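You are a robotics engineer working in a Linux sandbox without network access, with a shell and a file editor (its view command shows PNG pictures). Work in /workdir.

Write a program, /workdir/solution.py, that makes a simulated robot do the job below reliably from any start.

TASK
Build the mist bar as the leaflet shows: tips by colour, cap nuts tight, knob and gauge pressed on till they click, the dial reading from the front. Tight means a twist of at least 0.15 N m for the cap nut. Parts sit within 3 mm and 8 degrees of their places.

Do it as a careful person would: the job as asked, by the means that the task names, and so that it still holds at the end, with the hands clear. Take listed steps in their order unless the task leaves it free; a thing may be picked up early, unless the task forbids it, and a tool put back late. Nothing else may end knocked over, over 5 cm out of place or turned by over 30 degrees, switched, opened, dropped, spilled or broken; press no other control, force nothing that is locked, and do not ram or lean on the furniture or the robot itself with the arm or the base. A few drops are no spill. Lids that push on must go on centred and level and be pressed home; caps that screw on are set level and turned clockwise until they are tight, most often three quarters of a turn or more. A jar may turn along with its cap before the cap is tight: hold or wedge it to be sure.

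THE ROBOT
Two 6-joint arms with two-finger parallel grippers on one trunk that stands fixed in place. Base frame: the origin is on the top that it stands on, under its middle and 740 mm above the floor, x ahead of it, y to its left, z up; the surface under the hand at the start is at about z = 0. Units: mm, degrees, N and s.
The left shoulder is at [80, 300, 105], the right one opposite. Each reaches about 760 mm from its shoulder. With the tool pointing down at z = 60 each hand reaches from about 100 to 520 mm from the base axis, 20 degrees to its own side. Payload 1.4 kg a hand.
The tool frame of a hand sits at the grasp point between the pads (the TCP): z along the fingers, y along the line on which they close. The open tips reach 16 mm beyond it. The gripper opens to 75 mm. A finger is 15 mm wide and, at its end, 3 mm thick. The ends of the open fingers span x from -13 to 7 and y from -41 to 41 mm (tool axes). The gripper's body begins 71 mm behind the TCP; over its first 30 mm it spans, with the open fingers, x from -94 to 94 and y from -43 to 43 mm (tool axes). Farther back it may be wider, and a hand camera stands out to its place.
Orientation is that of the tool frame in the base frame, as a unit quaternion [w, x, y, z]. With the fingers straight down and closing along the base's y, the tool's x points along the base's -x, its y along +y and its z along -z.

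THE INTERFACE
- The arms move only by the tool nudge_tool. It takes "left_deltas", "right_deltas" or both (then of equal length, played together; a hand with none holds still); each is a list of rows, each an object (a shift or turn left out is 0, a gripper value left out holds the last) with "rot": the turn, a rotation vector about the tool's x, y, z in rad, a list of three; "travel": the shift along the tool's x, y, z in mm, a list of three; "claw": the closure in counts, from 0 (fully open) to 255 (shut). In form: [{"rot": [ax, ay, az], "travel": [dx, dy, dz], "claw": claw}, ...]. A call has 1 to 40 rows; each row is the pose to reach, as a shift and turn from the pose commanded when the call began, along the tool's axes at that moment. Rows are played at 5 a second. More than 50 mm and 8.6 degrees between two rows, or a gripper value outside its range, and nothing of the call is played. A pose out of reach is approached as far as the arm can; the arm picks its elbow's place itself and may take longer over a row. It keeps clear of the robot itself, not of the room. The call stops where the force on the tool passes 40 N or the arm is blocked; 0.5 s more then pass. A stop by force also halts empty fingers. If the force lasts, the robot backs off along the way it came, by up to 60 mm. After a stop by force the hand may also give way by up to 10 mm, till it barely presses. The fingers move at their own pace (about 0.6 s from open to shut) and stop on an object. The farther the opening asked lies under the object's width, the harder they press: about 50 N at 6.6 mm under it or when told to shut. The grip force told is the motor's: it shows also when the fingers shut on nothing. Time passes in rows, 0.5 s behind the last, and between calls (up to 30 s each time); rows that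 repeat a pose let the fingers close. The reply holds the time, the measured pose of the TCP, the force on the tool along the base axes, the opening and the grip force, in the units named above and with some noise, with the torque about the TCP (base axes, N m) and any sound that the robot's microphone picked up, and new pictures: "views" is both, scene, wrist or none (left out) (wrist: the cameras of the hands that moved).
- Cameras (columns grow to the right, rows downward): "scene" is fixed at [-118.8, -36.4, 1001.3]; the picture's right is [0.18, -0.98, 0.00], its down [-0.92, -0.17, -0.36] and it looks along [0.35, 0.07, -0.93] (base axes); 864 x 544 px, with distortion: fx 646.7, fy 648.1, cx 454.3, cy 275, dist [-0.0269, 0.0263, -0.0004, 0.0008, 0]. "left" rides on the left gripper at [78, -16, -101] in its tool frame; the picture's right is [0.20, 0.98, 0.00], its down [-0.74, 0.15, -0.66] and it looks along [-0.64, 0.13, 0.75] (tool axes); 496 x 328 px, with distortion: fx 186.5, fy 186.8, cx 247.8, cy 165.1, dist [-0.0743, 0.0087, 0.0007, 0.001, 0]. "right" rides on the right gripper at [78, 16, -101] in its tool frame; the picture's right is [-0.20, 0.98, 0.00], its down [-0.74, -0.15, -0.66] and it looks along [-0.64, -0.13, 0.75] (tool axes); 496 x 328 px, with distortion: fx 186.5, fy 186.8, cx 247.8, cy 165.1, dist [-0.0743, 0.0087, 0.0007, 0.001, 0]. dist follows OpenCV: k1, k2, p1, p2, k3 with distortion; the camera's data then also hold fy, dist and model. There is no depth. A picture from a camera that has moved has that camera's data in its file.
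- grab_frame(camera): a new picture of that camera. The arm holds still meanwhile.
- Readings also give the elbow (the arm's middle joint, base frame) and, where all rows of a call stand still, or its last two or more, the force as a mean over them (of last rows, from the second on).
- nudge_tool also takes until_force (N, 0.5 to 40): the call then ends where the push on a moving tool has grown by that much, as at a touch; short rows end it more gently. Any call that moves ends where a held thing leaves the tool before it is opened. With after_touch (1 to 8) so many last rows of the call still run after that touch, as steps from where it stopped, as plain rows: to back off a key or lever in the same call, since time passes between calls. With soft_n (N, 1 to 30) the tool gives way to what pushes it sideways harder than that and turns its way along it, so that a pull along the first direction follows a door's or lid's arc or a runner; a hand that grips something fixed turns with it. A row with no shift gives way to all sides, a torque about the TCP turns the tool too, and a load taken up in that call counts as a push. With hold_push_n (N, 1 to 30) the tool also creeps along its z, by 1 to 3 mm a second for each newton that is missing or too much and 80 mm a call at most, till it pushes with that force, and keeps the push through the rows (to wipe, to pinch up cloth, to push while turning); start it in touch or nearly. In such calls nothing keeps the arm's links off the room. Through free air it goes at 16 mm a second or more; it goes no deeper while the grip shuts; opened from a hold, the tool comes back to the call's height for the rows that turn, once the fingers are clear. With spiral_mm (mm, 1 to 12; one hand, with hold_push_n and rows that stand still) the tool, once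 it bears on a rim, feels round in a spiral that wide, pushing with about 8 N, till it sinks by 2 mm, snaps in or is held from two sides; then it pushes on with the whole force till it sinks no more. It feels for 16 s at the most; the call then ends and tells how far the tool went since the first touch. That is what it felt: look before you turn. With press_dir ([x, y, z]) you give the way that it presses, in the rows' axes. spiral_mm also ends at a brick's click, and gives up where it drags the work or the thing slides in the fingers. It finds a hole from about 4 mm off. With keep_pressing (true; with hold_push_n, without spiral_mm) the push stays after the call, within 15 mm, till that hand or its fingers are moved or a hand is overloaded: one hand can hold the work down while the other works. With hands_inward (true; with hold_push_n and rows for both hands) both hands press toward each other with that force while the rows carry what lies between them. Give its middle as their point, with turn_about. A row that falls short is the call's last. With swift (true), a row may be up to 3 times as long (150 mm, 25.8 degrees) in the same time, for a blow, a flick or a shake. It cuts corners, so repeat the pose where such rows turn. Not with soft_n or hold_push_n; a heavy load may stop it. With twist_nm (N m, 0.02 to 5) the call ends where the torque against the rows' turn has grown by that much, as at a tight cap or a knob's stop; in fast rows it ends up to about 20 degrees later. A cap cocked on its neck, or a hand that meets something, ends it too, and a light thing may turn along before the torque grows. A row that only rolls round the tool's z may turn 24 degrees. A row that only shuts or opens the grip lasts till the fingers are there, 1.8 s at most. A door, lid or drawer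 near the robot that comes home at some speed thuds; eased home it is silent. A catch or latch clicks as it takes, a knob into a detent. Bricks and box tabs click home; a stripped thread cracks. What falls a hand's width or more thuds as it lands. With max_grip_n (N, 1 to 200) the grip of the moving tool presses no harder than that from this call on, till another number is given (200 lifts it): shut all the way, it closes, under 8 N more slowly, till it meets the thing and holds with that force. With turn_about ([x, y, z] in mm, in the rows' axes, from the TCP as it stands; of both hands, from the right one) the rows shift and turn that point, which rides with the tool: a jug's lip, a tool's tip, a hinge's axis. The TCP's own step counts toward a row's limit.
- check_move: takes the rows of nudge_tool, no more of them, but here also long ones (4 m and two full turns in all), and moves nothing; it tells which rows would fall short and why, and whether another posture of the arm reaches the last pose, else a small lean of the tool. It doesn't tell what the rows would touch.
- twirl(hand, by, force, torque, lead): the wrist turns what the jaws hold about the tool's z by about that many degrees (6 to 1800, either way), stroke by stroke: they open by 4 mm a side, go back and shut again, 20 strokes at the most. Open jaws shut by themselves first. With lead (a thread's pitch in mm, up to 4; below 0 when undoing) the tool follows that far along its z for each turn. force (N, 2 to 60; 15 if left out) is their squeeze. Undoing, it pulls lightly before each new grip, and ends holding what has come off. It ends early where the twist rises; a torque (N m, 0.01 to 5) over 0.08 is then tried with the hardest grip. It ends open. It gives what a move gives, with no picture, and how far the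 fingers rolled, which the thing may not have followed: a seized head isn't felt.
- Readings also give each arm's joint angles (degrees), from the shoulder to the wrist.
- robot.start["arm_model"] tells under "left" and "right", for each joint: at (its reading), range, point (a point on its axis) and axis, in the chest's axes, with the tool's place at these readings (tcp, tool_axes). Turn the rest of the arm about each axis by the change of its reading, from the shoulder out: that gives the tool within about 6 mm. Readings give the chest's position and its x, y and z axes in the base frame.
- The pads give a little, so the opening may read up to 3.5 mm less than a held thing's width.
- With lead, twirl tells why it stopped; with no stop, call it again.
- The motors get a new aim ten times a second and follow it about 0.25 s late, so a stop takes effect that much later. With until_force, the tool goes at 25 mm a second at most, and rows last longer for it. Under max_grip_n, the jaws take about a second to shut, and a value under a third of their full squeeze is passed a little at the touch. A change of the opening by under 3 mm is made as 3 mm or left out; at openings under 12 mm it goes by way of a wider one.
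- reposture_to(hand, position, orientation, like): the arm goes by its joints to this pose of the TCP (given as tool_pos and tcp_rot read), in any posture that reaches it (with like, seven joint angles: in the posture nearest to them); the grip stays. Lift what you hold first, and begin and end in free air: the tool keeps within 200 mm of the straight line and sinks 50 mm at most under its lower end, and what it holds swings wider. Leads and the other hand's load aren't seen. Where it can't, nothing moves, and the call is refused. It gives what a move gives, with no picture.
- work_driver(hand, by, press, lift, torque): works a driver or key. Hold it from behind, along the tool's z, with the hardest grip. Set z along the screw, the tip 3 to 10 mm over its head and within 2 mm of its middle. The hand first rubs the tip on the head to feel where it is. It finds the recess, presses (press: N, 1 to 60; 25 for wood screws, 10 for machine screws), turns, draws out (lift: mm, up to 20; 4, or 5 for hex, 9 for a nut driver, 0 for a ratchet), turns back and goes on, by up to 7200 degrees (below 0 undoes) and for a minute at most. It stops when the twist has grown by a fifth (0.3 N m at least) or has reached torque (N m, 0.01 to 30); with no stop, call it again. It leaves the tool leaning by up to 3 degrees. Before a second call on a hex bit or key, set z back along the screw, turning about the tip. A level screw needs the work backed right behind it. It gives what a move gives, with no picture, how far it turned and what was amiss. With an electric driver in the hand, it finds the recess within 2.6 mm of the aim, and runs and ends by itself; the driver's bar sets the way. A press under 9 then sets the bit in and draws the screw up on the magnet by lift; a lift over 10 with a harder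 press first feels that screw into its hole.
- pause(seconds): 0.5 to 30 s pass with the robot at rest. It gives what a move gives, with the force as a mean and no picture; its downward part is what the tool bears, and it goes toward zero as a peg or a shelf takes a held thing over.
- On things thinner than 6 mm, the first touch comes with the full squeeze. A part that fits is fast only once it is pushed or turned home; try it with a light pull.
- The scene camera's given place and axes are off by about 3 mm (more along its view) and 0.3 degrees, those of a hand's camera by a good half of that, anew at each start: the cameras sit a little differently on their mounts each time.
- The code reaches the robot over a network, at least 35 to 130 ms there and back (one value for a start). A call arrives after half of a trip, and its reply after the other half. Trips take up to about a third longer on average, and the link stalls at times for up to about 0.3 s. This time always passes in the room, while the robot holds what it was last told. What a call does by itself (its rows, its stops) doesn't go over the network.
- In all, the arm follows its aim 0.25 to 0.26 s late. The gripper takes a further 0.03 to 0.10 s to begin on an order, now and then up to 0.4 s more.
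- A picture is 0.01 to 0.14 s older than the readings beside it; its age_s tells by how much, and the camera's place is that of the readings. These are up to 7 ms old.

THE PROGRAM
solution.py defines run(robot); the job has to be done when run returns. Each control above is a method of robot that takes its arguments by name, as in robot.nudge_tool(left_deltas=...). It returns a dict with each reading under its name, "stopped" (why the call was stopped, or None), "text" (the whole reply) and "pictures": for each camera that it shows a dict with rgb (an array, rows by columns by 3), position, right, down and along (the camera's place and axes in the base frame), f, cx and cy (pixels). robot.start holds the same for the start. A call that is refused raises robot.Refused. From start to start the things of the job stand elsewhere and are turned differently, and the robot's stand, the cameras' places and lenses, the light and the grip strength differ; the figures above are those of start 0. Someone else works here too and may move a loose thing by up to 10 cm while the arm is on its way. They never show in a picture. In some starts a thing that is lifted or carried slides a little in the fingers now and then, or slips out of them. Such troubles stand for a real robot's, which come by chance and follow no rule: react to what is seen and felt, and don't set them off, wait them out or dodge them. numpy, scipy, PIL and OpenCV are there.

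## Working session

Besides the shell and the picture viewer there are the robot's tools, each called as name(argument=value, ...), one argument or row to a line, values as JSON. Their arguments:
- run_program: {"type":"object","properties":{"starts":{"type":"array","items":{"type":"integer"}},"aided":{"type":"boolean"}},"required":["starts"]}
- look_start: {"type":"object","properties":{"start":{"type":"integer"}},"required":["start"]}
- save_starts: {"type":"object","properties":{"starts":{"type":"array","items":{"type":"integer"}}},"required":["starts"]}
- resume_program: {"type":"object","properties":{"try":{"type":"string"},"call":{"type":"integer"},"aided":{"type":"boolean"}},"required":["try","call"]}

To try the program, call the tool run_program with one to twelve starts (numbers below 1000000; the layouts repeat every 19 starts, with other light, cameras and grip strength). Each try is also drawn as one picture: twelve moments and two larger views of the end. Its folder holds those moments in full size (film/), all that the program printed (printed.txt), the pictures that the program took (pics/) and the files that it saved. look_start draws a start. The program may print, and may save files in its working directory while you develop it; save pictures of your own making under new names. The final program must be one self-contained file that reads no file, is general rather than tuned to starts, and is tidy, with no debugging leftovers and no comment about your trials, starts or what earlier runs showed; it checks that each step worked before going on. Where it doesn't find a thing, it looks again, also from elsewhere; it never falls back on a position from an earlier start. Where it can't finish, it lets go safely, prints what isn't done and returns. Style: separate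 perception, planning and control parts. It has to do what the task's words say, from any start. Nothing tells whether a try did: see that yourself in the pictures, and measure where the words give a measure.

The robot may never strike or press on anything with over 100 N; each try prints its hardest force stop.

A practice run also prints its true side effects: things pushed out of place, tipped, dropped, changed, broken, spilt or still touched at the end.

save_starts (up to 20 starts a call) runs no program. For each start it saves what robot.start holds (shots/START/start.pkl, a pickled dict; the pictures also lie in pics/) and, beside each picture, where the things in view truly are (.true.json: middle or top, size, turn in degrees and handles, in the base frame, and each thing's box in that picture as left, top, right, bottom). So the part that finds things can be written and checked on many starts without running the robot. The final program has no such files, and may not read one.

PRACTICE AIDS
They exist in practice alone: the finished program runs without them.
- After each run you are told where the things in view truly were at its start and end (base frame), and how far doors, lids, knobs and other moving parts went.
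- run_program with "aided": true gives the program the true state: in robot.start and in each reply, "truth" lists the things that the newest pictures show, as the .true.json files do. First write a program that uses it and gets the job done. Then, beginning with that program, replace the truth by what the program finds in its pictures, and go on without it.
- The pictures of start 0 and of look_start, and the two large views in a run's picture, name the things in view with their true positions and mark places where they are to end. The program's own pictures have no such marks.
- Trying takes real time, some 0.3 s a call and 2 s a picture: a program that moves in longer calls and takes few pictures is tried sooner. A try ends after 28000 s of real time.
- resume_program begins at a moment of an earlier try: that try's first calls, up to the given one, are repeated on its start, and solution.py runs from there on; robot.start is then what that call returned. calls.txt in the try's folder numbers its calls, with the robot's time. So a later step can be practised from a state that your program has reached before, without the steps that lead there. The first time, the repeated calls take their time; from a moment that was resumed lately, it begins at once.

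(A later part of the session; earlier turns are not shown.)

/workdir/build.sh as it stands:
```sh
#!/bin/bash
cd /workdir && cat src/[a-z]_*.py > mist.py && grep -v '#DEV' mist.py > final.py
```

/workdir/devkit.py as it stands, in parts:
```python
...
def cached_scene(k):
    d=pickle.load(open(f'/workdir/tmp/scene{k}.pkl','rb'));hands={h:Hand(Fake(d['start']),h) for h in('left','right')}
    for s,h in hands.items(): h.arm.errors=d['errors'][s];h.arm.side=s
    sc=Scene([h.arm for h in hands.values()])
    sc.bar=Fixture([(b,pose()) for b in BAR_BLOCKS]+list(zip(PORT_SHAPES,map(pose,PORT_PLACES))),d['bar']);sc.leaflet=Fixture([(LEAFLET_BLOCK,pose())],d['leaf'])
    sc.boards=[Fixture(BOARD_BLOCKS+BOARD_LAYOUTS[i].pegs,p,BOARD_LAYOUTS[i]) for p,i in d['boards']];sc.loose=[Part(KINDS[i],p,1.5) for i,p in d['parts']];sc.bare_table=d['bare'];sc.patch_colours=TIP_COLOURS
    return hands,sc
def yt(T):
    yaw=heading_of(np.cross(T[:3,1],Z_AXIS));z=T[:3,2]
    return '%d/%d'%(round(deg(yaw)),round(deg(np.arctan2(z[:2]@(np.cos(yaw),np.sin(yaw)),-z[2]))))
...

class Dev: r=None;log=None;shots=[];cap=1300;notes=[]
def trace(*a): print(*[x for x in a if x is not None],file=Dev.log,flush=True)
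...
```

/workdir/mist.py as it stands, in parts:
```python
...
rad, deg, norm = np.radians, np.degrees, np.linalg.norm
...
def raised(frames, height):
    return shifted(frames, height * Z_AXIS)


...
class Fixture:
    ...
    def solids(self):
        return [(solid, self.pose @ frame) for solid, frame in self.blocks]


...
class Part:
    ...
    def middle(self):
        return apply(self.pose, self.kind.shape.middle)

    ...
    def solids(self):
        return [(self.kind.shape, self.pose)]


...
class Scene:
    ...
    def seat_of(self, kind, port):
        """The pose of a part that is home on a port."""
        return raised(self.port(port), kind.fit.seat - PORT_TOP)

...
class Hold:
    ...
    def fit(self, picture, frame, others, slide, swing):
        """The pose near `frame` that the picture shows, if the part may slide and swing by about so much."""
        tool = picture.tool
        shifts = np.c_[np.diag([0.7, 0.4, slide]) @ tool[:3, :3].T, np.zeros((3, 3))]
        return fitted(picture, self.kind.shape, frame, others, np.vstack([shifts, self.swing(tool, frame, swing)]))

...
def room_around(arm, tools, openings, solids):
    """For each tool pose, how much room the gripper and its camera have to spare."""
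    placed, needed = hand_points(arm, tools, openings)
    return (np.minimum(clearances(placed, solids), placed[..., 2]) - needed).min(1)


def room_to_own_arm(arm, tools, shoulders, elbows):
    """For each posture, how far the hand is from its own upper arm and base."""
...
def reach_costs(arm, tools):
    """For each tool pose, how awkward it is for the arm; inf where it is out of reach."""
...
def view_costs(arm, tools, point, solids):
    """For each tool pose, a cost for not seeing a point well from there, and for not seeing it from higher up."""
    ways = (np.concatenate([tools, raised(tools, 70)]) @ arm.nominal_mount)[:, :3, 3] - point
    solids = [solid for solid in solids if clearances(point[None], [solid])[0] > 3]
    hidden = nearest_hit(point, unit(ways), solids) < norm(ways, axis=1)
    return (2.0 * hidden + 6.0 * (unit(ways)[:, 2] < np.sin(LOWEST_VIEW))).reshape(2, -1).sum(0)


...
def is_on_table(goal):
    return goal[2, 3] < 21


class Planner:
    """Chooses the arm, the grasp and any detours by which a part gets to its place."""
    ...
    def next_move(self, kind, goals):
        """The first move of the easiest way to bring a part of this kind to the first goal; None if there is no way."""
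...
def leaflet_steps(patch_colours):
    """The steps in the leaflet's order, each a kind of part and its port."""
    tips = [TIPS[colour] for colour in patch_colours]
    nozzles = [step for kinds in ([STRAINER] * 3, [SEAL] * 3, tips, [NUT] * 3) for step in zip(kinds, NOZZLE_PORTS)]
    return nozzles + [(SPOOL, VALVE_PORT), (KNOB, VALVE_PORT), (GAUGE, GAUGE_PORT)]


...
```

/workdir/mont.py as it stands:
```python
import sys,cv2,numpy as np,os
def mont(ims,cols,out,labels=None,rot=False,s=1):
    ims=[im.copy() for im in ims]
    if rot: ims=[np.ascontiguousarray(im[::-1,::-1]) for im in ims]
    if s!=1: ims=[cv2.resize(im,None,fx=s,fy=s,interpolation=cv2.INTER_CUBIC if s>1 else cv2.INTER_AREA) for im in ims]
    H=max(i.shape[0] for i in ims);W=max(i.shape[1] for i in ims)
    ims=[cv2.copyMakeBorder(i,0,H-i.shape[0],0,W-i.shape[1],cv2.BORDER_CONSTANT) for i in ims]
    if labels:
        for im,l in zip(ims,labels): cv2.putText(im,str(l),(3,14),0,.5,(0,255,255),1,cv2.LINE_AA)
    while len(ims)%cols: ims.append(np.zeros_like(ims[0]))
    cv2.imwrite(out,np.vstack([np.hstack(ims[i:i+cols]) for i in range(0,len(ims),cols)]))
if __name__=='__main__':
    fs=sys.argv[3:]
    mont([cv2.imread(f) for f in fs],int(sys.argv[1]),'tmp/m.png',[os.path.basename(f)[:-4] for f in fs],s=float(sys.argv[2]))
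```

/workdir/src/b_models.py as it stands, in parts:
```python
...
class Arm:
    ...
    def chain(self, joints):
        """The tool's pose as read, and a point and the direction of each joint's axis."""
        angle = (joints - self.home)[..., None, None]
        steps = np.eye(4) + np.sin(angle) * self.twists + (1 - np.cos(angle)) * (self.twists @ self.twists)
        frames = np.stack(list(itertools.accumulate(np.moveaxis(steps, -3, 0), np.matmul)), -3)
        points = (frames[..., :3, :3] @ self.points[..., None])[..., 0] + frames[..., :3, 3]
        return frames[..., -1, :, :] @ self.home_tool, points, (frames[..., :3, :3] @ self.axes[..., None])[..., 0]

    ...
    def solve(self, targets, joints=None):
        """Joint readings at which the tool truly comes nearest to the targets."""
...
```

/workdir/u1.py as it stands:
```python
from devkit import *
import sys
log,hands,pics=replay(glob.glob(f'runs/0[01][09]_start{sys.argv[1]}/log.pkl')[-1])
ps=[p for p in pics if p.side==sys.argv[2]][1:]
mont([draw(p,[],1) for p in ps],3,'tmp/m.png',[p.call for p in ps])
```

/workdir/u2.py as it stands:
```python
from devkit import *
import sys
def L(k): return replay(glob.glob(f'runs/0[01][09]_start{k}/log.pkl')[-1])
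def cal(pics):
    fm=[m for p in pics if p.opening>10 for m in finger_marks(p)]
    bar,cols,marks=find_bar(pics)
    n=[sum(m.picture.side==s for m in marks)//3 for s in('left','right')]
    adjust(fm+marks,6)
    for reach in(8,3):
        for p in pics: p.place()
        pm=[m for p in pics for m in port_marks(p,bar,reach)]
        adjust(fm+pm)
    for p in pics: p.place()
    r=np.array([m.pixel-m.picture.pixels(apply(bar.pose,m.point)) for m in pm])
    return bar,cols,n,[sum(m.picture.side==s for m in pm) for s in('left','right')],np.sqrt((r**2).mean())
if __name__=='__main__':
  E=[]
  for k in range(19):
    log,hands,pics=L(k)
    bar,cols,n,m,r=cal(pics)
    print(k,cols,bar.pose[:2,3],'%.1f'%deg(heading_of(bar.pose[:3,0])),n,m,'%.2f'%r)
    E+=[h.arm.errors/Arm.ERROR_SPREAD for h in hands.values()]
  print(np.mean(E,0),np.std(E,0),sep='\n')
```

```bash
cd /workdir; cat > zl.py <<'E'
import sys
from devkit import *
mist.trace=lambda *a:None
for k in map(int,sys.argv[1:]):
    hands,sc=cached_scene(k);pl=Planner(sc,[h.arm for h in hands.values()])
    steps=leaflet_steps(sc.patch_colours)
    for i,(kind,port) in enumerate(steps[:9]):
        while True:
            m=pl.next_move(kind,[sc.seat_of(kind,q) for e,q in steps[i:] if e is kind])
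            if m.cost>7:
                a=m.arm;S=sc.solids(m.part);out=[]
                for T,op in((m.grasp,(m.opening,kind.grip.width)),(raised(m.release,kind.fit.release-kind.fit.seat),(kind.grip.width+8,))):
                    q=a.solve(T);r,p,_=a.chain(q);out.append('%s reach %.1f own %.0f room %.1f q%s'%(yt(T),reach_costs(a,T[None])[0],room_to_own_arm(a,r,p[1],p[2]),room_around(a,T[None],op,S)[0],deg(q).round()))
                print(k,kind.name,port,a.side,m.part.middle.round(),'%.1f'%m.cost,*out,'view',view_costs(a,m.grasp[None],m.part.middle,S))
            sc.loose.remove(m.part)
            if is_on_table(m.goal): sc.loose.append(Part(kind,m.goal,1.5));continue
            sc.stacks[port].append(Part(kind,m.goal));break
E
OMP_NUM_THREADS=1 python zl.py 2 11 16 6 9 0
```

```text
2 seal 1 left [169. 293.  14.] 11.5 45/-10 reach 8.8 own 11 room 4.6 q[-18. -19. 145.  60.  84.  25.] 30/-10 reach 0.4 own 128 room 4.2 q[26. 21. 93. 68. 80. 54.] view [0.]
2 red tip 1 right [ 201. -269.   13.] 9.5 -60/20 reach 0.8 own 24 room 2.1 q[ 21. -30. 147.  59. 110.  80.] 60/20 reach 0.3 own 150 room 4.5 q[56. 37. 64. 58. 89. -4.] view [0.]
11 strainer 2 left [415. 316.  17.] 11.9 -90/-10 reach 0.9 own 145 room 1.2 q[ 10.  23. 100.  59. 100. -84.] 45/-10 reach 0.2 own 129 room 4.5 q[ 2. 24. 90. 72. 83. 42.] view [2.]
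11 yellow tip 2 left [114. 206.  13.] 7.7 0/-10 reach 1.4 own 17 room 1.7 q[ 38. -18. 145.  61.  84.  32.] 60/-10 reach 0.4 own 129 room 4.7 q[-0. 20. 93. 71. 81. 55.] view [0.]
16 strainer 1 left [ 285. -104.   17.] 8.5 -180/-10 reach 1.7 own 148 room 1.6 q[  70.   36.   79.   60.  101. -105.] -120/-10 reach 0.4 own 130 room 4.5 q[ 54.  27.  86.  70. 101. -60.] view [0.]
6 red tip 1 right [ 186. -241.   13.] 10.8 -45/20 reach 0.9 own 19 room 2.1 q[ 31. -30. 148.  58. 110.  77.] 45/20 reach 1.5 own 147 room 4.5 q[51. 48. 47. 66. 92.  7.] view [0.]
9 strainer 3 right [251. 206.  17.] 8.5 75/20 reach 3.7 own 151 room 19.8 q[68. 57. 39. 64. 86. -3.] 15/20 reach 0.0 own 115 room 4.3 q[ 12.   5. 113.  44.  87.   2.] view [0.]
0 strainer 2 left [156. 236.   8.] 52.2 78/-39 reach 47.2 own -1 room 1.5 q[-32.  -0. 151.  60.  65.  37.] -75/44 reach 0.0 own 117 room 21.1 q[ 74.  -3. 136.   4.  91.  -3.] view [0.]
0 strainer 3 left [334. 149.  17.] 7.7 0/20 reach 0.1 own 120 room 2.6 q[ 32.   5. 119.  39. 103.  28.] -45/20 reach 0.0 own 155 room 4.3 q[46. 32. 76. 52. 93. -1.] view [0.]
0 red tip 1 right [ 246. -274.   13.] 8.8 -15/20 reach 0.1 own 24 room 2.8 q[ 12. -31. 148.  41.  99.  26.] 60/20 reach 1.5 own 148 room 4.5 q[53. 44. 53. 58. 88. -6.] view [0.]
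```

```bash
cd /workdir; sed -i 's/cap=1300/cap=2600/' devkit.py; sed -i 's/^KEEP=.*/KEEP=lambda s:s[1] in (0,2,4)/; s/^DROPS=.*/DROPS=[STRAINER,SEAL,*TIPS.values(),NUT,SPOOL,KNOB,GAUGE]/' dev_drop.py; sed -i "/trace('    socket'/d" src/e_things.py; ./build.sh; cp dev_drop.py solution.py; grep -a -A8 "^strainer.*\[15" runs/032_start19/log.txt | cut -c1-140 | head -12; rm -rf runs/00* runs/01* runs/02[0-8]*/rgb.bin 2>/dev/null; ls runs | head -3; grep -n "runs/" u2.py u1.py | head
```

```text
strainer 3 left 77/-39 -75/44 cost 2.8 [155.88 235.21   7.75] -> [160. -48.   0.] call 87
   track 1.32 (-3.1 -0.1 0.0) T(1.8 -0.2 0.2) t83 z-5-21
   track 1.26 (0.6 0.1 -0.0) T(1.7 -0.8 0.2) t83 z-5-21
  floor 3.7 err 4.0 [-2.7, 2.4, 9.2]
   track 1.36 (0.1 -0.4 -0.0) T(1.3 -0.8 -3.8) t83 z-5-21
  take tries 1 miss [ 0.82  0.5  -0.22]
  closed 15.9 mid [ 3.51 -0.39 17.23] T(0.3 -1.8 -3.8) t83 z-5-21
   slip? 1.18/1.18 [ 0.   -0.04  0.25] 0 T(0.5 -2.0 -3.4) t83 z23-50
   slip? 1.30/1.30 [-0.14 -0.    0.35] -0 T(1.9 -5.2 -2.8) t0 z87-124
020_start2
021_start0
022_start0
u2.py:3:def L(k): return replay(glob.glob(f'runs/0[01][09]_start{k}/log.pkl')[-1])
u1.py:3:log,hands,pics=replay(glob.glob(f'runs/0[01][09]_start{sys.argv[1]}/log.pkl')[-1])
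```

run_program(
  starts=[27,28,29,30],
  aided=true,
)

```text
start 27: the program ran to its end; ended at 2574 s after 1003 calls; force stops 3, the hardest at 40 N; side effects: none; picture: runs/033_start27/film.png
truly, at the start (base frame, mm): green strainer middle [469.0, 177.0, 18.0], turned -158.0 degrees; black seal middle [205.0, 156.0, 14.0], turned -95.0 degrees; green strainer middle [132.0, 39.0, 18.0], turned -40.0 degrees; black seal middle [199.0, 101.0, 14.0], turned -95.0 degrees; yellow spray tip middle [234.0, -297.0, 13.0], turned 76.0 degrees; green strainer middle [366.0, 161.0, 18.0], turned 31.0 degrees; black seal middle [194.0, 46.0, 14.0], turned -95.0 degrees; brass valve spool middle [273.0, -75.0, 19.0], turned 56.0 degrees; cap nut middle [180.0, -43.0, 13.0], turned -85.0 degrees; cap nut middle [232.0, -229.0, 13.0], turned 95.0 degrees; cap nut middle [224.0, -142.0, 13.0], turned -87.0 degrees; orange valve knob middle [400.0, 78.0, 9.0], turned -121.0 degrees; pressure gauge middle [290.0, -419.0, 23.0], turned -100.0 degrees; tip board middle [269.0, -374.0, 7.0], turned -100.0 degrees; leaflet middle [564.0, -186.0, 133.0], turned -88.0 degrees; strainer board middle [225.0, 98.0, 9.0], turned -95.0 degrees
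truly, at the end (base frame, mm): black seal middle [204.0, 156.0, 14.0], turned -95.0 degrees; red spray tip middle [228.0, -423.0, 13.0], turned -100.0 degrees; green strainer middle [327.0, -110.0, 44.0], turned 113.0 degrees; black seal middle [287.0, 4.0, 2.0], turned 113.0 degrees; black seal middle [194.0, 47.0, 14.0], turned -102.0 degrees; blue spray tip middle [227.0, -355.0, 13.0], turned -165.0 degrees; cap nut middle [179.0, -44.0, 13.0], turned -86.0 degrees; cap nut middle [232.0, -229.0, 13.0], turned 95.0 degrees; cap nut middle [224.0, -142.0, 13.0], turned -87.0 degrees; orange valve knob middle [327.0, 15.0, 57.0], turned -108.0 degrees; pressure gauge middle [134.0, -111.0, 20.0], turned 60.0 degrees; tip board middle [269.0, -375.0, 7.0], turned -100.0 degrees; strainer board middle [225.0, 98.0, 9.0], turned -95.0 degrees; leaflet middle [564.0, -186.0, 133.0], turned -88.0 degrees
Trying again, as dropped.
Trying again, as dropped.
Trying again, as the left hand was stopped in row 2 (left hand): the force on the tool passed its limit at 40 N (the readings are from after the stop); the commanded pose is now the measured one.
Trying again, as the fingers did not close on the seal.
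Trying again, as the fingers did not close on the seal.
Trying again, as the right hand was stopped in row 2 (right hand): the force on the tool passed its limit at 40 N (the readings are from after the stop); the commanded pose is now the measured one.
Trying again, as the fingers did not close on the seal.
Trying again, as the fingers did not close on the seal.
Trying again, as the left hand was stopped in row 1 (left hand): the force on the tool passed its limit at 40 N (the readings are from after the stop); the commanded pose is now the measured one.
Trying again, as the fingers did not close on the seal.
Trying again, as the fingers did not close on the seal.
Not done: the seal on port 3 from the left.
Not done: the yellow tip on port 3 from the left.
Not done: the cap nut on port 3 from the left.
Trying again, as dropped.
Trying again, as dropped.
Trying again, as dropped.
Trying again, as the gauge is not where it was.
Trying again, as the right hand was stopped in row 6 (right hand): the held thing left the tool; the commanded pose is now the measured one.
Not done: the gauge on port 5 from the left.

start 28: the program ran to its end; ended at 2419 s after 968 calls; force stops 0; side effects: none; picture: runs/033_start28/film.png
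truly, at the start (base frame, mm): green strainer middle [252.0, 205.0, 18.0], turned -67.0 degrees; black seal middle [216.0, 115.0, 14.0], turned -67.0 degrees; red spray tip middle [205.0, -439.0, 13.0], turned 17.0 degrees; green strainer middle [396.0, 164.0, 18.0], turned -158.0 degrees; black seal middle [237.0, 64.0, 14.0], turned -67.0 degrees; yellow spray tip middle [203.0, -328.0, 13.0], turned 32.0 degrees; green strainer middle [138.0, -139.0, 18.0], turned 76.0 degrees; black seal middle [258.0, 13.0, 14.0], turned -67.0 degrees; blue spray tip middle [204.0, -398.0, 13.0], turned -84.0 degrees; brass valve spool middle [307.0, -159.0, 19.0], turned -63.0 degrees; cap nut middle [216.0, -81.0, 13.0], turned -82.0 degrees; cap nut middle [245.0, -133.0, 13.0], turned -98.0 degrees; cap nut middle [263.0, -217.0, 13.0], turned -68.0 degrees; orange valve knob middle [378.0, 79.0, 9.0], turned 92.0 degrees; pressure gauge middle [267.0, -432.0, 23.0], turned -84.0 degrees; leaflet middle [535.0, -208.0, 133.0], turned -95.0 degrees
truly, at the end (base frame, mm): black seal middle [216.0, 115.0, 14.0], turned -67.0 degrees; red spray tip middle [205.0, -439.0, 13.0], turned 17.0 degrees; green strainer middle [412.0, 184.0, 8.0], turned 144.0 degrees; black seal middle [308.0, 28.0, 16.0], turned -57.0 degrees; yellow spray tip middle [377.0, -160.0, 66.0], turned -130.0 degrees; green strainer middle [225.0, -213.0, 8.0], turned 83.0 degrees; blue spray tip middle [204.0, -398.0, 13.0], turned -84.0 degrees; cap nut middle [377.0, -160.0, 51.0], turned -118.0 degrees; cap nut middle [247.0, -82.0, 16.0], turned 34.0 degrees; cap nut middle [263.0, -217.0, 13.0], turned -68.0 degrees; orange valve knob middle [377.0, -35.0, 57.0], turned -12.0 degrees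; pressure gauge middle [520.0, -773.0, 20.0], turned -54.0 degrees; tip board middle [235.0, -395.0, 7.0], turned -84.0 degrees; strainer board middle [261.0, 74.0, 9.0], turned -67.0 degrees; leaflet middle [562.0, -207.0, 133.0], turned -90.0 degrees
Trying again, as dropped.
Trying again, as dropped.
Trying again, as dropped.
Trying again, as dropped.
Trying again, as dropped.
Trying again, as dropped.
Trying again, as dropped.
Trying again, as the gauge is not where it was.
Trying again, as the gauge is not where it was.
Trying again, as the gauge is not where it was.
Trying again, as the gauge is not where it was.
Trying again, as the gauge is not where it was.
Trying again, as the gauge is not where it was.
Trying again, as the gauge is not where it was.
Trying again, as the fingers did not close on the gauge.
Not done: the gauge on port 5 from the left.

start 29: the program ran to its end; ended at 2046 s after 805 calls; force stops 0; side effects: none; picture: runs/033_start29/film.png
truly, at the start (base frame, mm): green strainer middle [148.0, -101.0, 18.0], turned -56.0 degrees; black seal middle [251.0, 93.0, 14.0], turned -92.0 degrees; red spray tip middle [276.0, -444.0, 13.0], turned -70.0 degrees; green strainer middle [167.0, -56.0, 18.0], turned -111.0 degrees; black seal middle [249.0, 38.0, 14.0], turned -92.0 degrees; yellow spray tip middle [260.0, -350.0, 13.0], turned -156.0 degrees; green strainer middle [274.0, -85.0, 18.0], turned -6.0 degrees; black seal middle [247.0, -16.0, 14.0], turned -92.0 degrees; blue spray tip middle [257.0, -393.0, 13.0], turned -70.0 degrees; cap nut middle [213.0, -118.0, 13.0], turned -106.0 degrees; cap nut middle [301.0, -144.0, 13.0], turned 164.0 degrees; cap nut middle [288.0, -231.0, 13.0], turned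 135.0 degrees; orange valve knob middle [470.0, 128.0, 9.0], turned 179.0 degrees; pressure gauge middle [327.0, -410.0, 23.0], turned -70.0 degrees; tip board middle [287.0, -382.0, 7.0], turned -70.0 degrees; leaflet middle [625.0, -99.0, 133.0], turned -89.0 degrees
truly, at the end (base frame, mm): green strainer middle [148.0, -101.0, 18.0], turned -56.0 degrees; black seal middle [252.0, 94.0, 14.0], turned -93.0 degrees; red spray tip middle [276.0, -444.0, 13.0], turned -70.0 degrees; green strainer middle [377.0, -160.0, 44.0], turned 177.0 degrees; black seal middle [300.0, -17.0, 16.0], turned -94.0 degrees; yellow spray tip middle [327.0, -284.0, 7.0], turned 68.0 degrees; green strainer middle [331.0, -142.0, 8.0], turned 67.0 degrees; black seal middle [377.0, -160.0, 55.0], turned -62.0 degrees; blue spray tip middle [257.0, -393.0, 13.0], turned -70.0 degrees; cap nut middle [213.0, -118.0, 13.0], turned -106.0 degrees; cap nut middle [301.0, -145.0, 13.0], turned 163.0 degrees; cap nut middle [146.0, -17.0, 13.0], turned -165.0 degrees; orange valve knob middle [377.0, -35.0, 57.0], turned -125.0 degrees; pressure gauge middle [377.0, -285.0, 53.0], turned -91.0 degrees; tip board middle [287.0, -382.0, 7.0], turned -70.0 degrees; strainer board middle [275.0, 37.0, 9.0], turned -93.0 degrees
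Trying again, as dropped.
Trying again, as dropped.
Trying again, as dropped.
Not done: the yellow tip on port 3 from the left.
Not done: the cap nut on port 3 from the left.
Trying again, as dropped.
Trying again, as dropped.
Trying again, as dropped.
Trying again, as the gauge can't be set down the way it is held.

start 30: the program ran to its end; ended at 2521 s after 1086 calls; force stops 0; side effects: none; picture: runs/033_start30/film.png
truly, at the start (base frame, mm): green strainer middle [173.0, 456.0, 18.0], turned 79.0 degrees; black seal middle [242.0, 508.0, 14.0], turned -88.0 degrees; red spray tip middle [77.0, 101.0, 13.0], turned -110.0 degrees; green strainer middle [416.0, 314.0, 18.0], turned 137.0 degrees; black seal middle [245.0, 453.0, 14.0], turned -88.0 degrees; yellow spray tip middle [115.0, 204.0, 13.0], turned -110.0 degrees; green strainer middle [302.0, 309.0, 18.0], turned 96.0 degrees; black seal middle [247.0, 398.0, 14.0], turned -88.0 degrees; blue spray tip middle [93.0, 140.0, 13.0], turned 11.0 degrees; brass valve spool middle [281.0, -41.0, 19.0], turned 169.0 degrees; cap nut middle [212.0, 319.0, 13.0], turned -75.0 degrees; cap nut middle [282.0, 247.0, 13.0], turned -100.0 degrees; cap nut middle [289.0, 188.0, 13.0], turned -57.0 degrees; orange valve knob middle [389.0, 567.0, 9.0], turned 23.0 degrees; pressure gauge middle [139.0, 94.0, 23.0], turned -110.0 degrees; strainer board middle [271.0, 454.0, 9.0], turned -88.0 degrees
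truly, at the end (base frame, mm): green strainer middle [278.0, 334.0, 8.0], turned 78.0 degrees; black seal middle [242.0, 508.0, 14.0], turned -88.0 degrees; red spray tip middle [77.0, 101.0, 13.0], turned -110.0 degrees; green strainer middle [274.0, 158.0, 18.0], turned -163.0 degrees; black seal middle [245.0, 453.0, 14.0], turned -88.0 degrees; yellow spray tip middle [377.0, 241.0, 66.0], turned -124.0 degrees; blue spray tip middle [93.0, 140.0, 13.0], turned 11.0 degrees; cap nut middle [212.0, 319.0, 13.0], turned -75.0 degrees; cap nut middle [377.0, 240.0, 51.0], turned -179.0 degrees; cap nut middle [148.0, -16.0, 13.0], turned 89.0 degrees; orange valve knob middle [377.0, 365.0, 57.0], turned -38.0 degrees; pressure gauge middle [377.0, 115.0, 53.0], turned -92.0 degrees; strainer board middle [271.0, 454.0, 9.0], turned -88.0 degrees; tip board middle [126.0, 141.0, 7.0], turned -110.0 degrees; leaflet middle [587.0, 366.0, 133.0], turned -84.0 degrees
Trying again, as dropped.
Trying again, as dropped.
Trying again, as the fingers did not close on the seal.
Trying again, as the fingers did not close on the seal.
Trying again, as the fingers did not close on the seal.
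Trying again, as the fingers did not close on the seal.
Trying again, as the fingers did not close on the seal.
Trying again, as the fingers did not close on the seal.
Trying again, as dropped.
Trying again, as dropped.
Trying again, as dropped.
Trying again, as the knob is not where it was.
Trying again, as dropped.
Trying again, as dropped.
```

```bash
cd /workdir; grep -av "torque grew" runs/033_start27/log.txt | sed -n '/^seal/,/^spool/p' | cut -c1-150 | head -90
```

```text
seal 2 right 105/0 45/0 cost 1.0 [197.79 101.4   13.85] -> [ 325.53 -109.53   53.  ] call 130
   track 1.81 (1.9 1.5 0.0) T(3.2 -1.8 0.2) t0 z12-16
   track 1.66 (1.6 0.4 0.0) T(4.0 -3.3 0.2) t0 z12-16
  floor 7.6 err 2.9 [0.2, 1.4, 4.1]
   track 1.25 (-3.3 -0.6 -0.0) T(2.6 -0.3 -2.7) t0 z12-16
   track 1.28 (0.2 0.1 0.0) T(2.7 -0.5 -2.7) t0 z12-16
   track 1.33 (-0.2 0.4 -0.0) T(3.0 -0.2 -2.7) t0 z12-16
   track 1.34 (0.1 -1.0 0.0) T(2.0 -0.6 -2.7) t0 z12-16
  take tries 4 miss [ 0.13 -0.02  0.6 ]
  closed 15.3 mid [-0.58 -0.33 11.65] T(2.0 -0.6 -2.7) t0 z12-16
   slip? 1.53/1.53 [-0.1   0.06  0.17] -0 T(2.0 -0.1 -2.6) t0 z39-43
FORCED DROP seal [269.31 -16.09 104.03]
TROUBLE dropped 152
LOOK AGAIN 155
seal 2 left 0/30 -60/30 cost 14.1 [284.02   6.86   1.85] -> [ 325.53 -109.53   53.  ] call 180
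   track 1.50 (-0.3 -1.4 -0.0) T(2.3 0.6 0.1) t180 z0-4
   track 1.43 (-0.1 -0.9 -0.0) T(2.3 1.5 0.1) t180 z0-4
  floor 1.0 err -0.2 [-1.0, 1.5, 3.8]
   track 1.23 (1.2 -0.0 0.0) T(1.1 1.5 0.3) t180 z0-4
   track 1.18 (-0.4 -0.0 -0.0) T(1.5 1.5 0.3) t180 z0-4
  take tries 2 miss [0.79 0.17 0.5 ]
  STOP stopped in row 2 (left hand): the force on the tool passed its limit at 40 N (the readings 190
TROUBLE the left hand was stopped in row 2 (left hand): the force on the tool passed its limit at 40 N (the readings are from after the stop); the com
LOOK AGAIN 193
seal 2 right 0/30 45/30 cost 14.7 [284.66   6.38   1.85] -> [ 325.53 -109.53   53.  ] call 216
   track 1.39 (-0.4 0.3 -0.0) T(1.7 -0.7 0.2) t180 z0-4
   track 1.39 (-0.6 1.1 -0.0) T(2.3 -1.8 0.2) t180 z0-4
  floor 1.0 err 0.6 [-4.7, -4.8, 2.9]
   track 1.19 (1.0 -0.2 0.0) T(1.3 -1.7 -0.5) t180 z0-4
  take tries 1 miss [0.7  0.32 0.01]
TROUBLE the fingers did not close on the seal 225
LOOK AGAIN 228
seal 2 left 0/30 -30/30 cost 18.2 [284.32   5.7    1.85] -> [ 325.53 -109.53   53.  ] call 252
   track 1.48 (-0.5 -1.2 -0.0) T(3.2 0.5 0.1) t180 z0-4
   track 1.48 (0.1 -0.8 0.0) T(3.1 1.3 0.1) t180 z0-4
  floor 1.0 err -0.1 [-2.9, 1.5, 6.9]
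   track 1.32 (1.6 0.5 0.0) T(1.4 0.8 0.3) t180 z0-4
   track 1.36 (0.8 0.4 0.0) T(0.6 0.5 0.3) t180 z0-4
  take tries 2 miss [ 1.11  0.11 -0.29]
TROUBLE the fingers did not close on the seal 262
LOOK AGAIN 265
seal 2 right 0/30 15/30 cost 19.5 [285.19   4.79   1.85] -> [ 325.53 -109.53   53.  ] call 288
   track 1.44 (-1.7 1.9 -0.0) T(3.5 -1.7 0.1) t180 z0-4
   track 1.46 (0.3 0.1 0.0) T(3.2 -1.8 0.1) t180 z0-4
  floor 1.0 err 0.6 [-1.8, -2.3, 3.3]
   track 1.44 (-0.9 0.1 -0.0) T(4.1 -2.0 -0.4) t180 z0-4 old
  take tries 1 miss [-0.57  0.92 -0.23]
  STOP stopped in row 2 (right hand): the force on the tool passed its limit at 40 N (the reading 298
TROUBLE the right hand was stopped in row 2 (right hand): the force on the tool passed its limit at 40 N (the readings are from after the stop); the c
LOOK AGAIN 301
seal 2 left 0/30 -90/30 cost 22.3 [284.45   5.47   1.85] -> [ 325.53 -109.53   53.  ] call 327
   track 1.55 (-0.2 -1.6 -0.0) T(2.8 1.2 0.1) t180 z0-4
   track 1.60 (-0.2 -0.4 -0.0) T(2.9 1.5 0.1) t180 z0-4
  floor 1.0 err 0.3 [-1.3, 0.8, 3.3]
   track 1.41 (2.0 0.9 0.0) T(1.0 0.6 -0.2) t180 z0-4
  take tries 1 miss [1.02 0.13 0.4 ]
TROUBLE the fingers did not close on the seal 336
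LOOK AGAIN 339
seal 2 right 0/30 75/30 cost 22.9 [284.83   6.62   1.85] -> [ 325.53 -109.53   53.  ] call 362
   track 1.47 (-0.5 0.5 -0.0) T(2.6 -1.2 0.2) t180 z0-4
   track 1.47 (-0.1 0.4 -0.0) T(2.8 -1.6 0.2) t180 z0-4
  floor 1.0 err 0.5 [-3.3, -5.7, 3.4]
   track 1.30 (0.4 0.5 0.0) T(2.4 -2.1 -0.3) t180 z0-4
   track 1.31 (-0.0 -0.0 0.0) T(2.4 -2.1 -0.3) t180 z0-4 old
   track 1.31 (-0.0 -0.0 -0.0) T(2.4 -2.1 -0.3) t180 z0-4 old
   track 1.30 (0.0 0.0 0.0) T(2.4 -2.1 -0.3) t180 z0-4 old
   track 1.30 (-0.0 -0.0 -0.0) T(2.4 -2.1 -0.3) t180 z0-4 old
   track 1.30 (-0.0 -0.0 -0.0) T(2.4 -2.1 -0.3) t180 z0-4 old
  take tries 5 miss [1.2  0.98 0.03]
TROUBLE the fingers did not close on the seal 375
  STOP stopped in row 1 (right hand): the held thing left the tool; the commanded pose is now the 376
LOOK AGAIN 378
seal 2 left 0/30 0/30 cost 26.6 [284.77   5.22   1.85] -> [ 325.53 -109.53   53.  ] call 402
   track 1.57 (-0.2 -1.4 -0.0) T(2.4 1.2 0.1) t180 z0-4
   track 1.54 (-0.1 -0.5 -0.0) T(2.6 1.7 0.1) t180 z0-4
  floor 1.0 err 0.0 [-1.1, 2.3, 4.1]
   track 1.40 (1.4 0.6 0.0) T(1.2 1.1 0.1) t180 z0-4
   track 1.39 (0.1 0.0 0.0) T(1.1 1.1 0.1) t180 z0-4
   track 1.40 (-0.6 -0.2 -0.0) T(1.7 1.3 0.1) t180 z0-4
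  take tries 3 miss [0.92 0.25 0.48]
  STOP stopped in row 1 (left hand): the force on the tool passed its limit at 40 N (the readings 413
TROUBLE the left hand was stopped in row 1 (left hand): the force on the tool passed its limit at 40 N (the readings are from after the stop); the com
LOOK AGAIN 416
seal 2 right 0/30 -15/30 cost 27.8 [285.21   2.79   1.85] -> [ 325.53 -109.53   53.  ] call 439
   track 1.47 (-1.2 1.8 -0.0) T(2.9 -1.6 0.1) t180 z0-4
   track 1.56 (0.1 0.7 -0.0) T(2.9 -2.3 0.1) t180 z0-4
  floor 1.0 err 0.5 [-2.5, -3.4, 3.3]
   track 1.32 (0.1 -0.0 0.0) T(2.8 -2.3 -0.4) t180 z0-4
  take tries 1 miss [ 0.61 -0.09  0.13]
TROUBLE the fingers did not close on the seal 452
```

```bash
cd /workdir; grep -av "torque grew" runs/033_start30/log.txt | sed -n '/^seal/,/^yellow/p' | cut -c1-150 | grep -v "track" | head -60
```

```text
seal 2 left 30/0 0/0 cost 0.8 [245.61 399.08  13.85] -> [375.91 240.34  53.  ] call 97
  floor 7.6 err -1.0 [-1.1, -1.0, 3.6]
  take tries 2 miss [-0.31 -0.98  0.15]
  closed 16.0 mid [ 0.32  0.49 13.89] T(0.2 -0.5 2.2) t2 z13-17
   slip? 1.57/1.57 [ 0.13 -0.05 -0.25] -0 T(0.8 -2.2 2.2) t2 z42-46
FORCED DROP seal [339.03 285.51 106.86]
TROUBLE dropped 118
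LOOK AGAIN 121
seal 2 left 0/0 -30/0 cost 5.8 [310.9  286.89   1.85] -> [375.91 240.34  53.  ] call 145
  floor 1.0 err -1.7 [0.5, 1.0, 5.2]
  take tries 5 miss [ 2.02 -0.28 -0.73]
TROUBLE the fingers did not close on the seal 160
LOOK AGAIN 165
seal 2 left 75/0 30/0 cost 8.4 [310.28 287.54   1.85] -> [375.91 240.34  53.  ] call 184
  floor 1.0 err -1.2 [-2.4, 0.3, 3.5]
  take tries 4 miss [ 1.08  0.   -0.52]
TROUBLE the fingers did not close on the seal 199
LOOK AGAIN 204
seal 2 left -75/0 -60/0 cost 10.6 [310.65 286.69   1.85] -> [375.91 240.34  53.  ] call 226
  floor 1.0 err -1.3 [-3.6, 0.7, 5.0]
  take tries 5 miss [ 1.51 -0.17  0.07]
TROUBLE the fingers did not close on the seal 241
LOOK AGAIN 246
seal 2 left 30/10 60/10 cost 12.9 [309.9  287.59   1.85] -> [375.91 240.34  53.  ] call 267
  floor 1.0 err -1.5 [-3.2, 1.1, 4.0]
  take tries 2 miss [-0.13  1.1  -0.35]
TROUBLE the fingers did not close on the seal 278
LOOK AGAIN 283
seal 2 left -30/10 -90/10 cost 15.2 [312.16 287.48   1.85] -> [375.91 240.34  53.  ] call 308
  floor 1.0 err -1.2 [0.0, 0.9, 3.1]
  take tries 5 miss [ 1.76 -0.85 -0.26]
TROUBLE the fingers did not close on the seal 323
LOOK AGAIN 328
seal 2 left 105/-10 90/-10 cost 17.6 [311.31 287.26   1.85] -> [375.91 240.34  53.  ] call 347
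  floor 1.0 err -1.1 [-2.3, 0.2, 2.4]
  take tries 1 miss [1.06 0.52 0.11]
TROUBLE the fingers did not close on the seal 359
LOOK AGAIN 364
seal 2 left -105/0 -120/0 cost 20.3 [311.62 285.83   1.85] -> [375.91 240.34  53.  ] call 386
  floor 1.0 err -1.3 [-6.7, -0.2, 4.7]
  take tries 4 miss [1.12 0.07 0.64]
  closed 11.0 mid [-0.3   1.31 14.29] T(1.0 -1.5 1.4) t1 z0-4
   slip? 1.26/1.31 [-0.19 -1.56  0.35] -0 T(2.0 0.1 2.2) t0 z29-33
   slip? 1.23/1.23 [-0.    0.06  0.04] -0 T(1.7 0.3 2.1) t1 z88-92
  carry -120/1 404
   hover 3 (0.3 -4.1 -2.7) lean 1 T(-0.7 0.8 2.4) t1 z67-71
   slip? 1.23/1.23 [-0.12 -0.16  0.05] -0 T(2.0 -1.5 0.4) t2 z62-67
   rim z 2.5 then (1.2 -2.2 0.1) T(-0.2 1.3 0.2) t2 z62-67
   hover 3 (-0.0 0.1 -2.7) lean 1 T(0.1 1.0 0.4) t2 z64-69
  peck 1.6 [-1.4, 0.8, 1.4]
   hover 2 (-0.4 -0.1 -2.4) lean 2 T(0.7 1.3 0.8) t3 z64-69
  peck 1.5 [1.4, -1.0, 5.1]
   hover 4 (-0.5 -0.8 -3.6) lean 3 T(0.1 1.5 0.5) t3 z65-70
  peck 0.9 [-0.6, 0.2, 2.9]
   hover 7 (-0.8 -0.5 -3.4) lean 5 T(1.1 1.3 -0.3) t5 z64-70
  peck 1.7 [0.3, -0.1, 4.0]
   hover 1 (-1.1 0.0 -2.0) lean 5 T(-0.0 1.4 0.2) t6 z63-70
  peck 1.5 [0.8, 0.2, 2.9]
   hover 1 (-1.0 -0.4 -2.3) lean 6 T(0.0 0.9 0.8) t6 z63-70
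  peck 0.6 [2.9, -1.1, 3.3]
```

```bash
cd /workdir; ls; ls src; wc -l src/*; cat build.sh; ls runs | tail -20; df -h . | tail -1
```

```text
__pycache__
bak
build.sh
cal0.py
crop.py
dev0.py
dev_drop.py
dev_solution.py
devkit.py
e1.py
ed.py
final.py
kin0.py
lab.py
lastpics.py
mist.py
mont.py
pics
rep.py
runs
shots
solution.py
src
start0
t.py
t1.py
t10.py
t11.py
t12.py
t13.py
t14.py
t15.py
t16.py
t17.py
t18.py
t2.py
t3.py
t4.py
t5.py
t6.py
t7.py
t8.py
t9.py
tmp
tr.sh
u1.py
u10.py
u11.py
u2.py
u3.py
u4.py
u5.py
u6.py
u7.py
u8.py
u9.py
v1.py
v2.py
v3.py
v4.py
v5.py
vis0.py
w1.py
w2.py
w3.py
w4.py
w5.py
w6.py
x1.py
x2.py
x3.py
x4.py
x5.py
x6.py
x7.py
x8.py
y1.py
y2.py
y3.py
y4.py
z1.py
z2.py
z3.py
z4.py
z5.py
z6.py
z7.py
z8.py
z9.py
za.py
zb.py
zc.py
zd.py
ze.py
zf.py
zg.py
zh.py
zi.py
zj.py
zk.py
zl.py
a_geometry.py
b_models.py
c_pictures.py
d_calibration.py
e_things.py
f_planning.py
g_control.py
h_skills.py
i_handling.py
j_job.py
   257 src/a_geometry.py
   225 src/b_models.py
   290 src/c_pictures.py
   152 src/d_calibration.py
   476 src/e_things.py
   319 src/f_planning.py
   184 src/g_control.py
    93 src/h_skills.py
   339 src/i_handling.py
    77 src/j_job.py
  2412 total
#!/bin/bash
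cd /workdir && cat src/[a-z]_*.py > mist.py && grep -v '#DEV' mist.py > final.py
030_start1
030_start2
030_start3
030_start5
031_start10
031_start12
031_start13
031_start9
032_start19
032_start20
032_start21
032_start22
032_start23
032_start24
032_start25
032_start26
033_start27
033_start28
033_start29
033_start30
/dev/vda        252G   12G   70G  15% /
```

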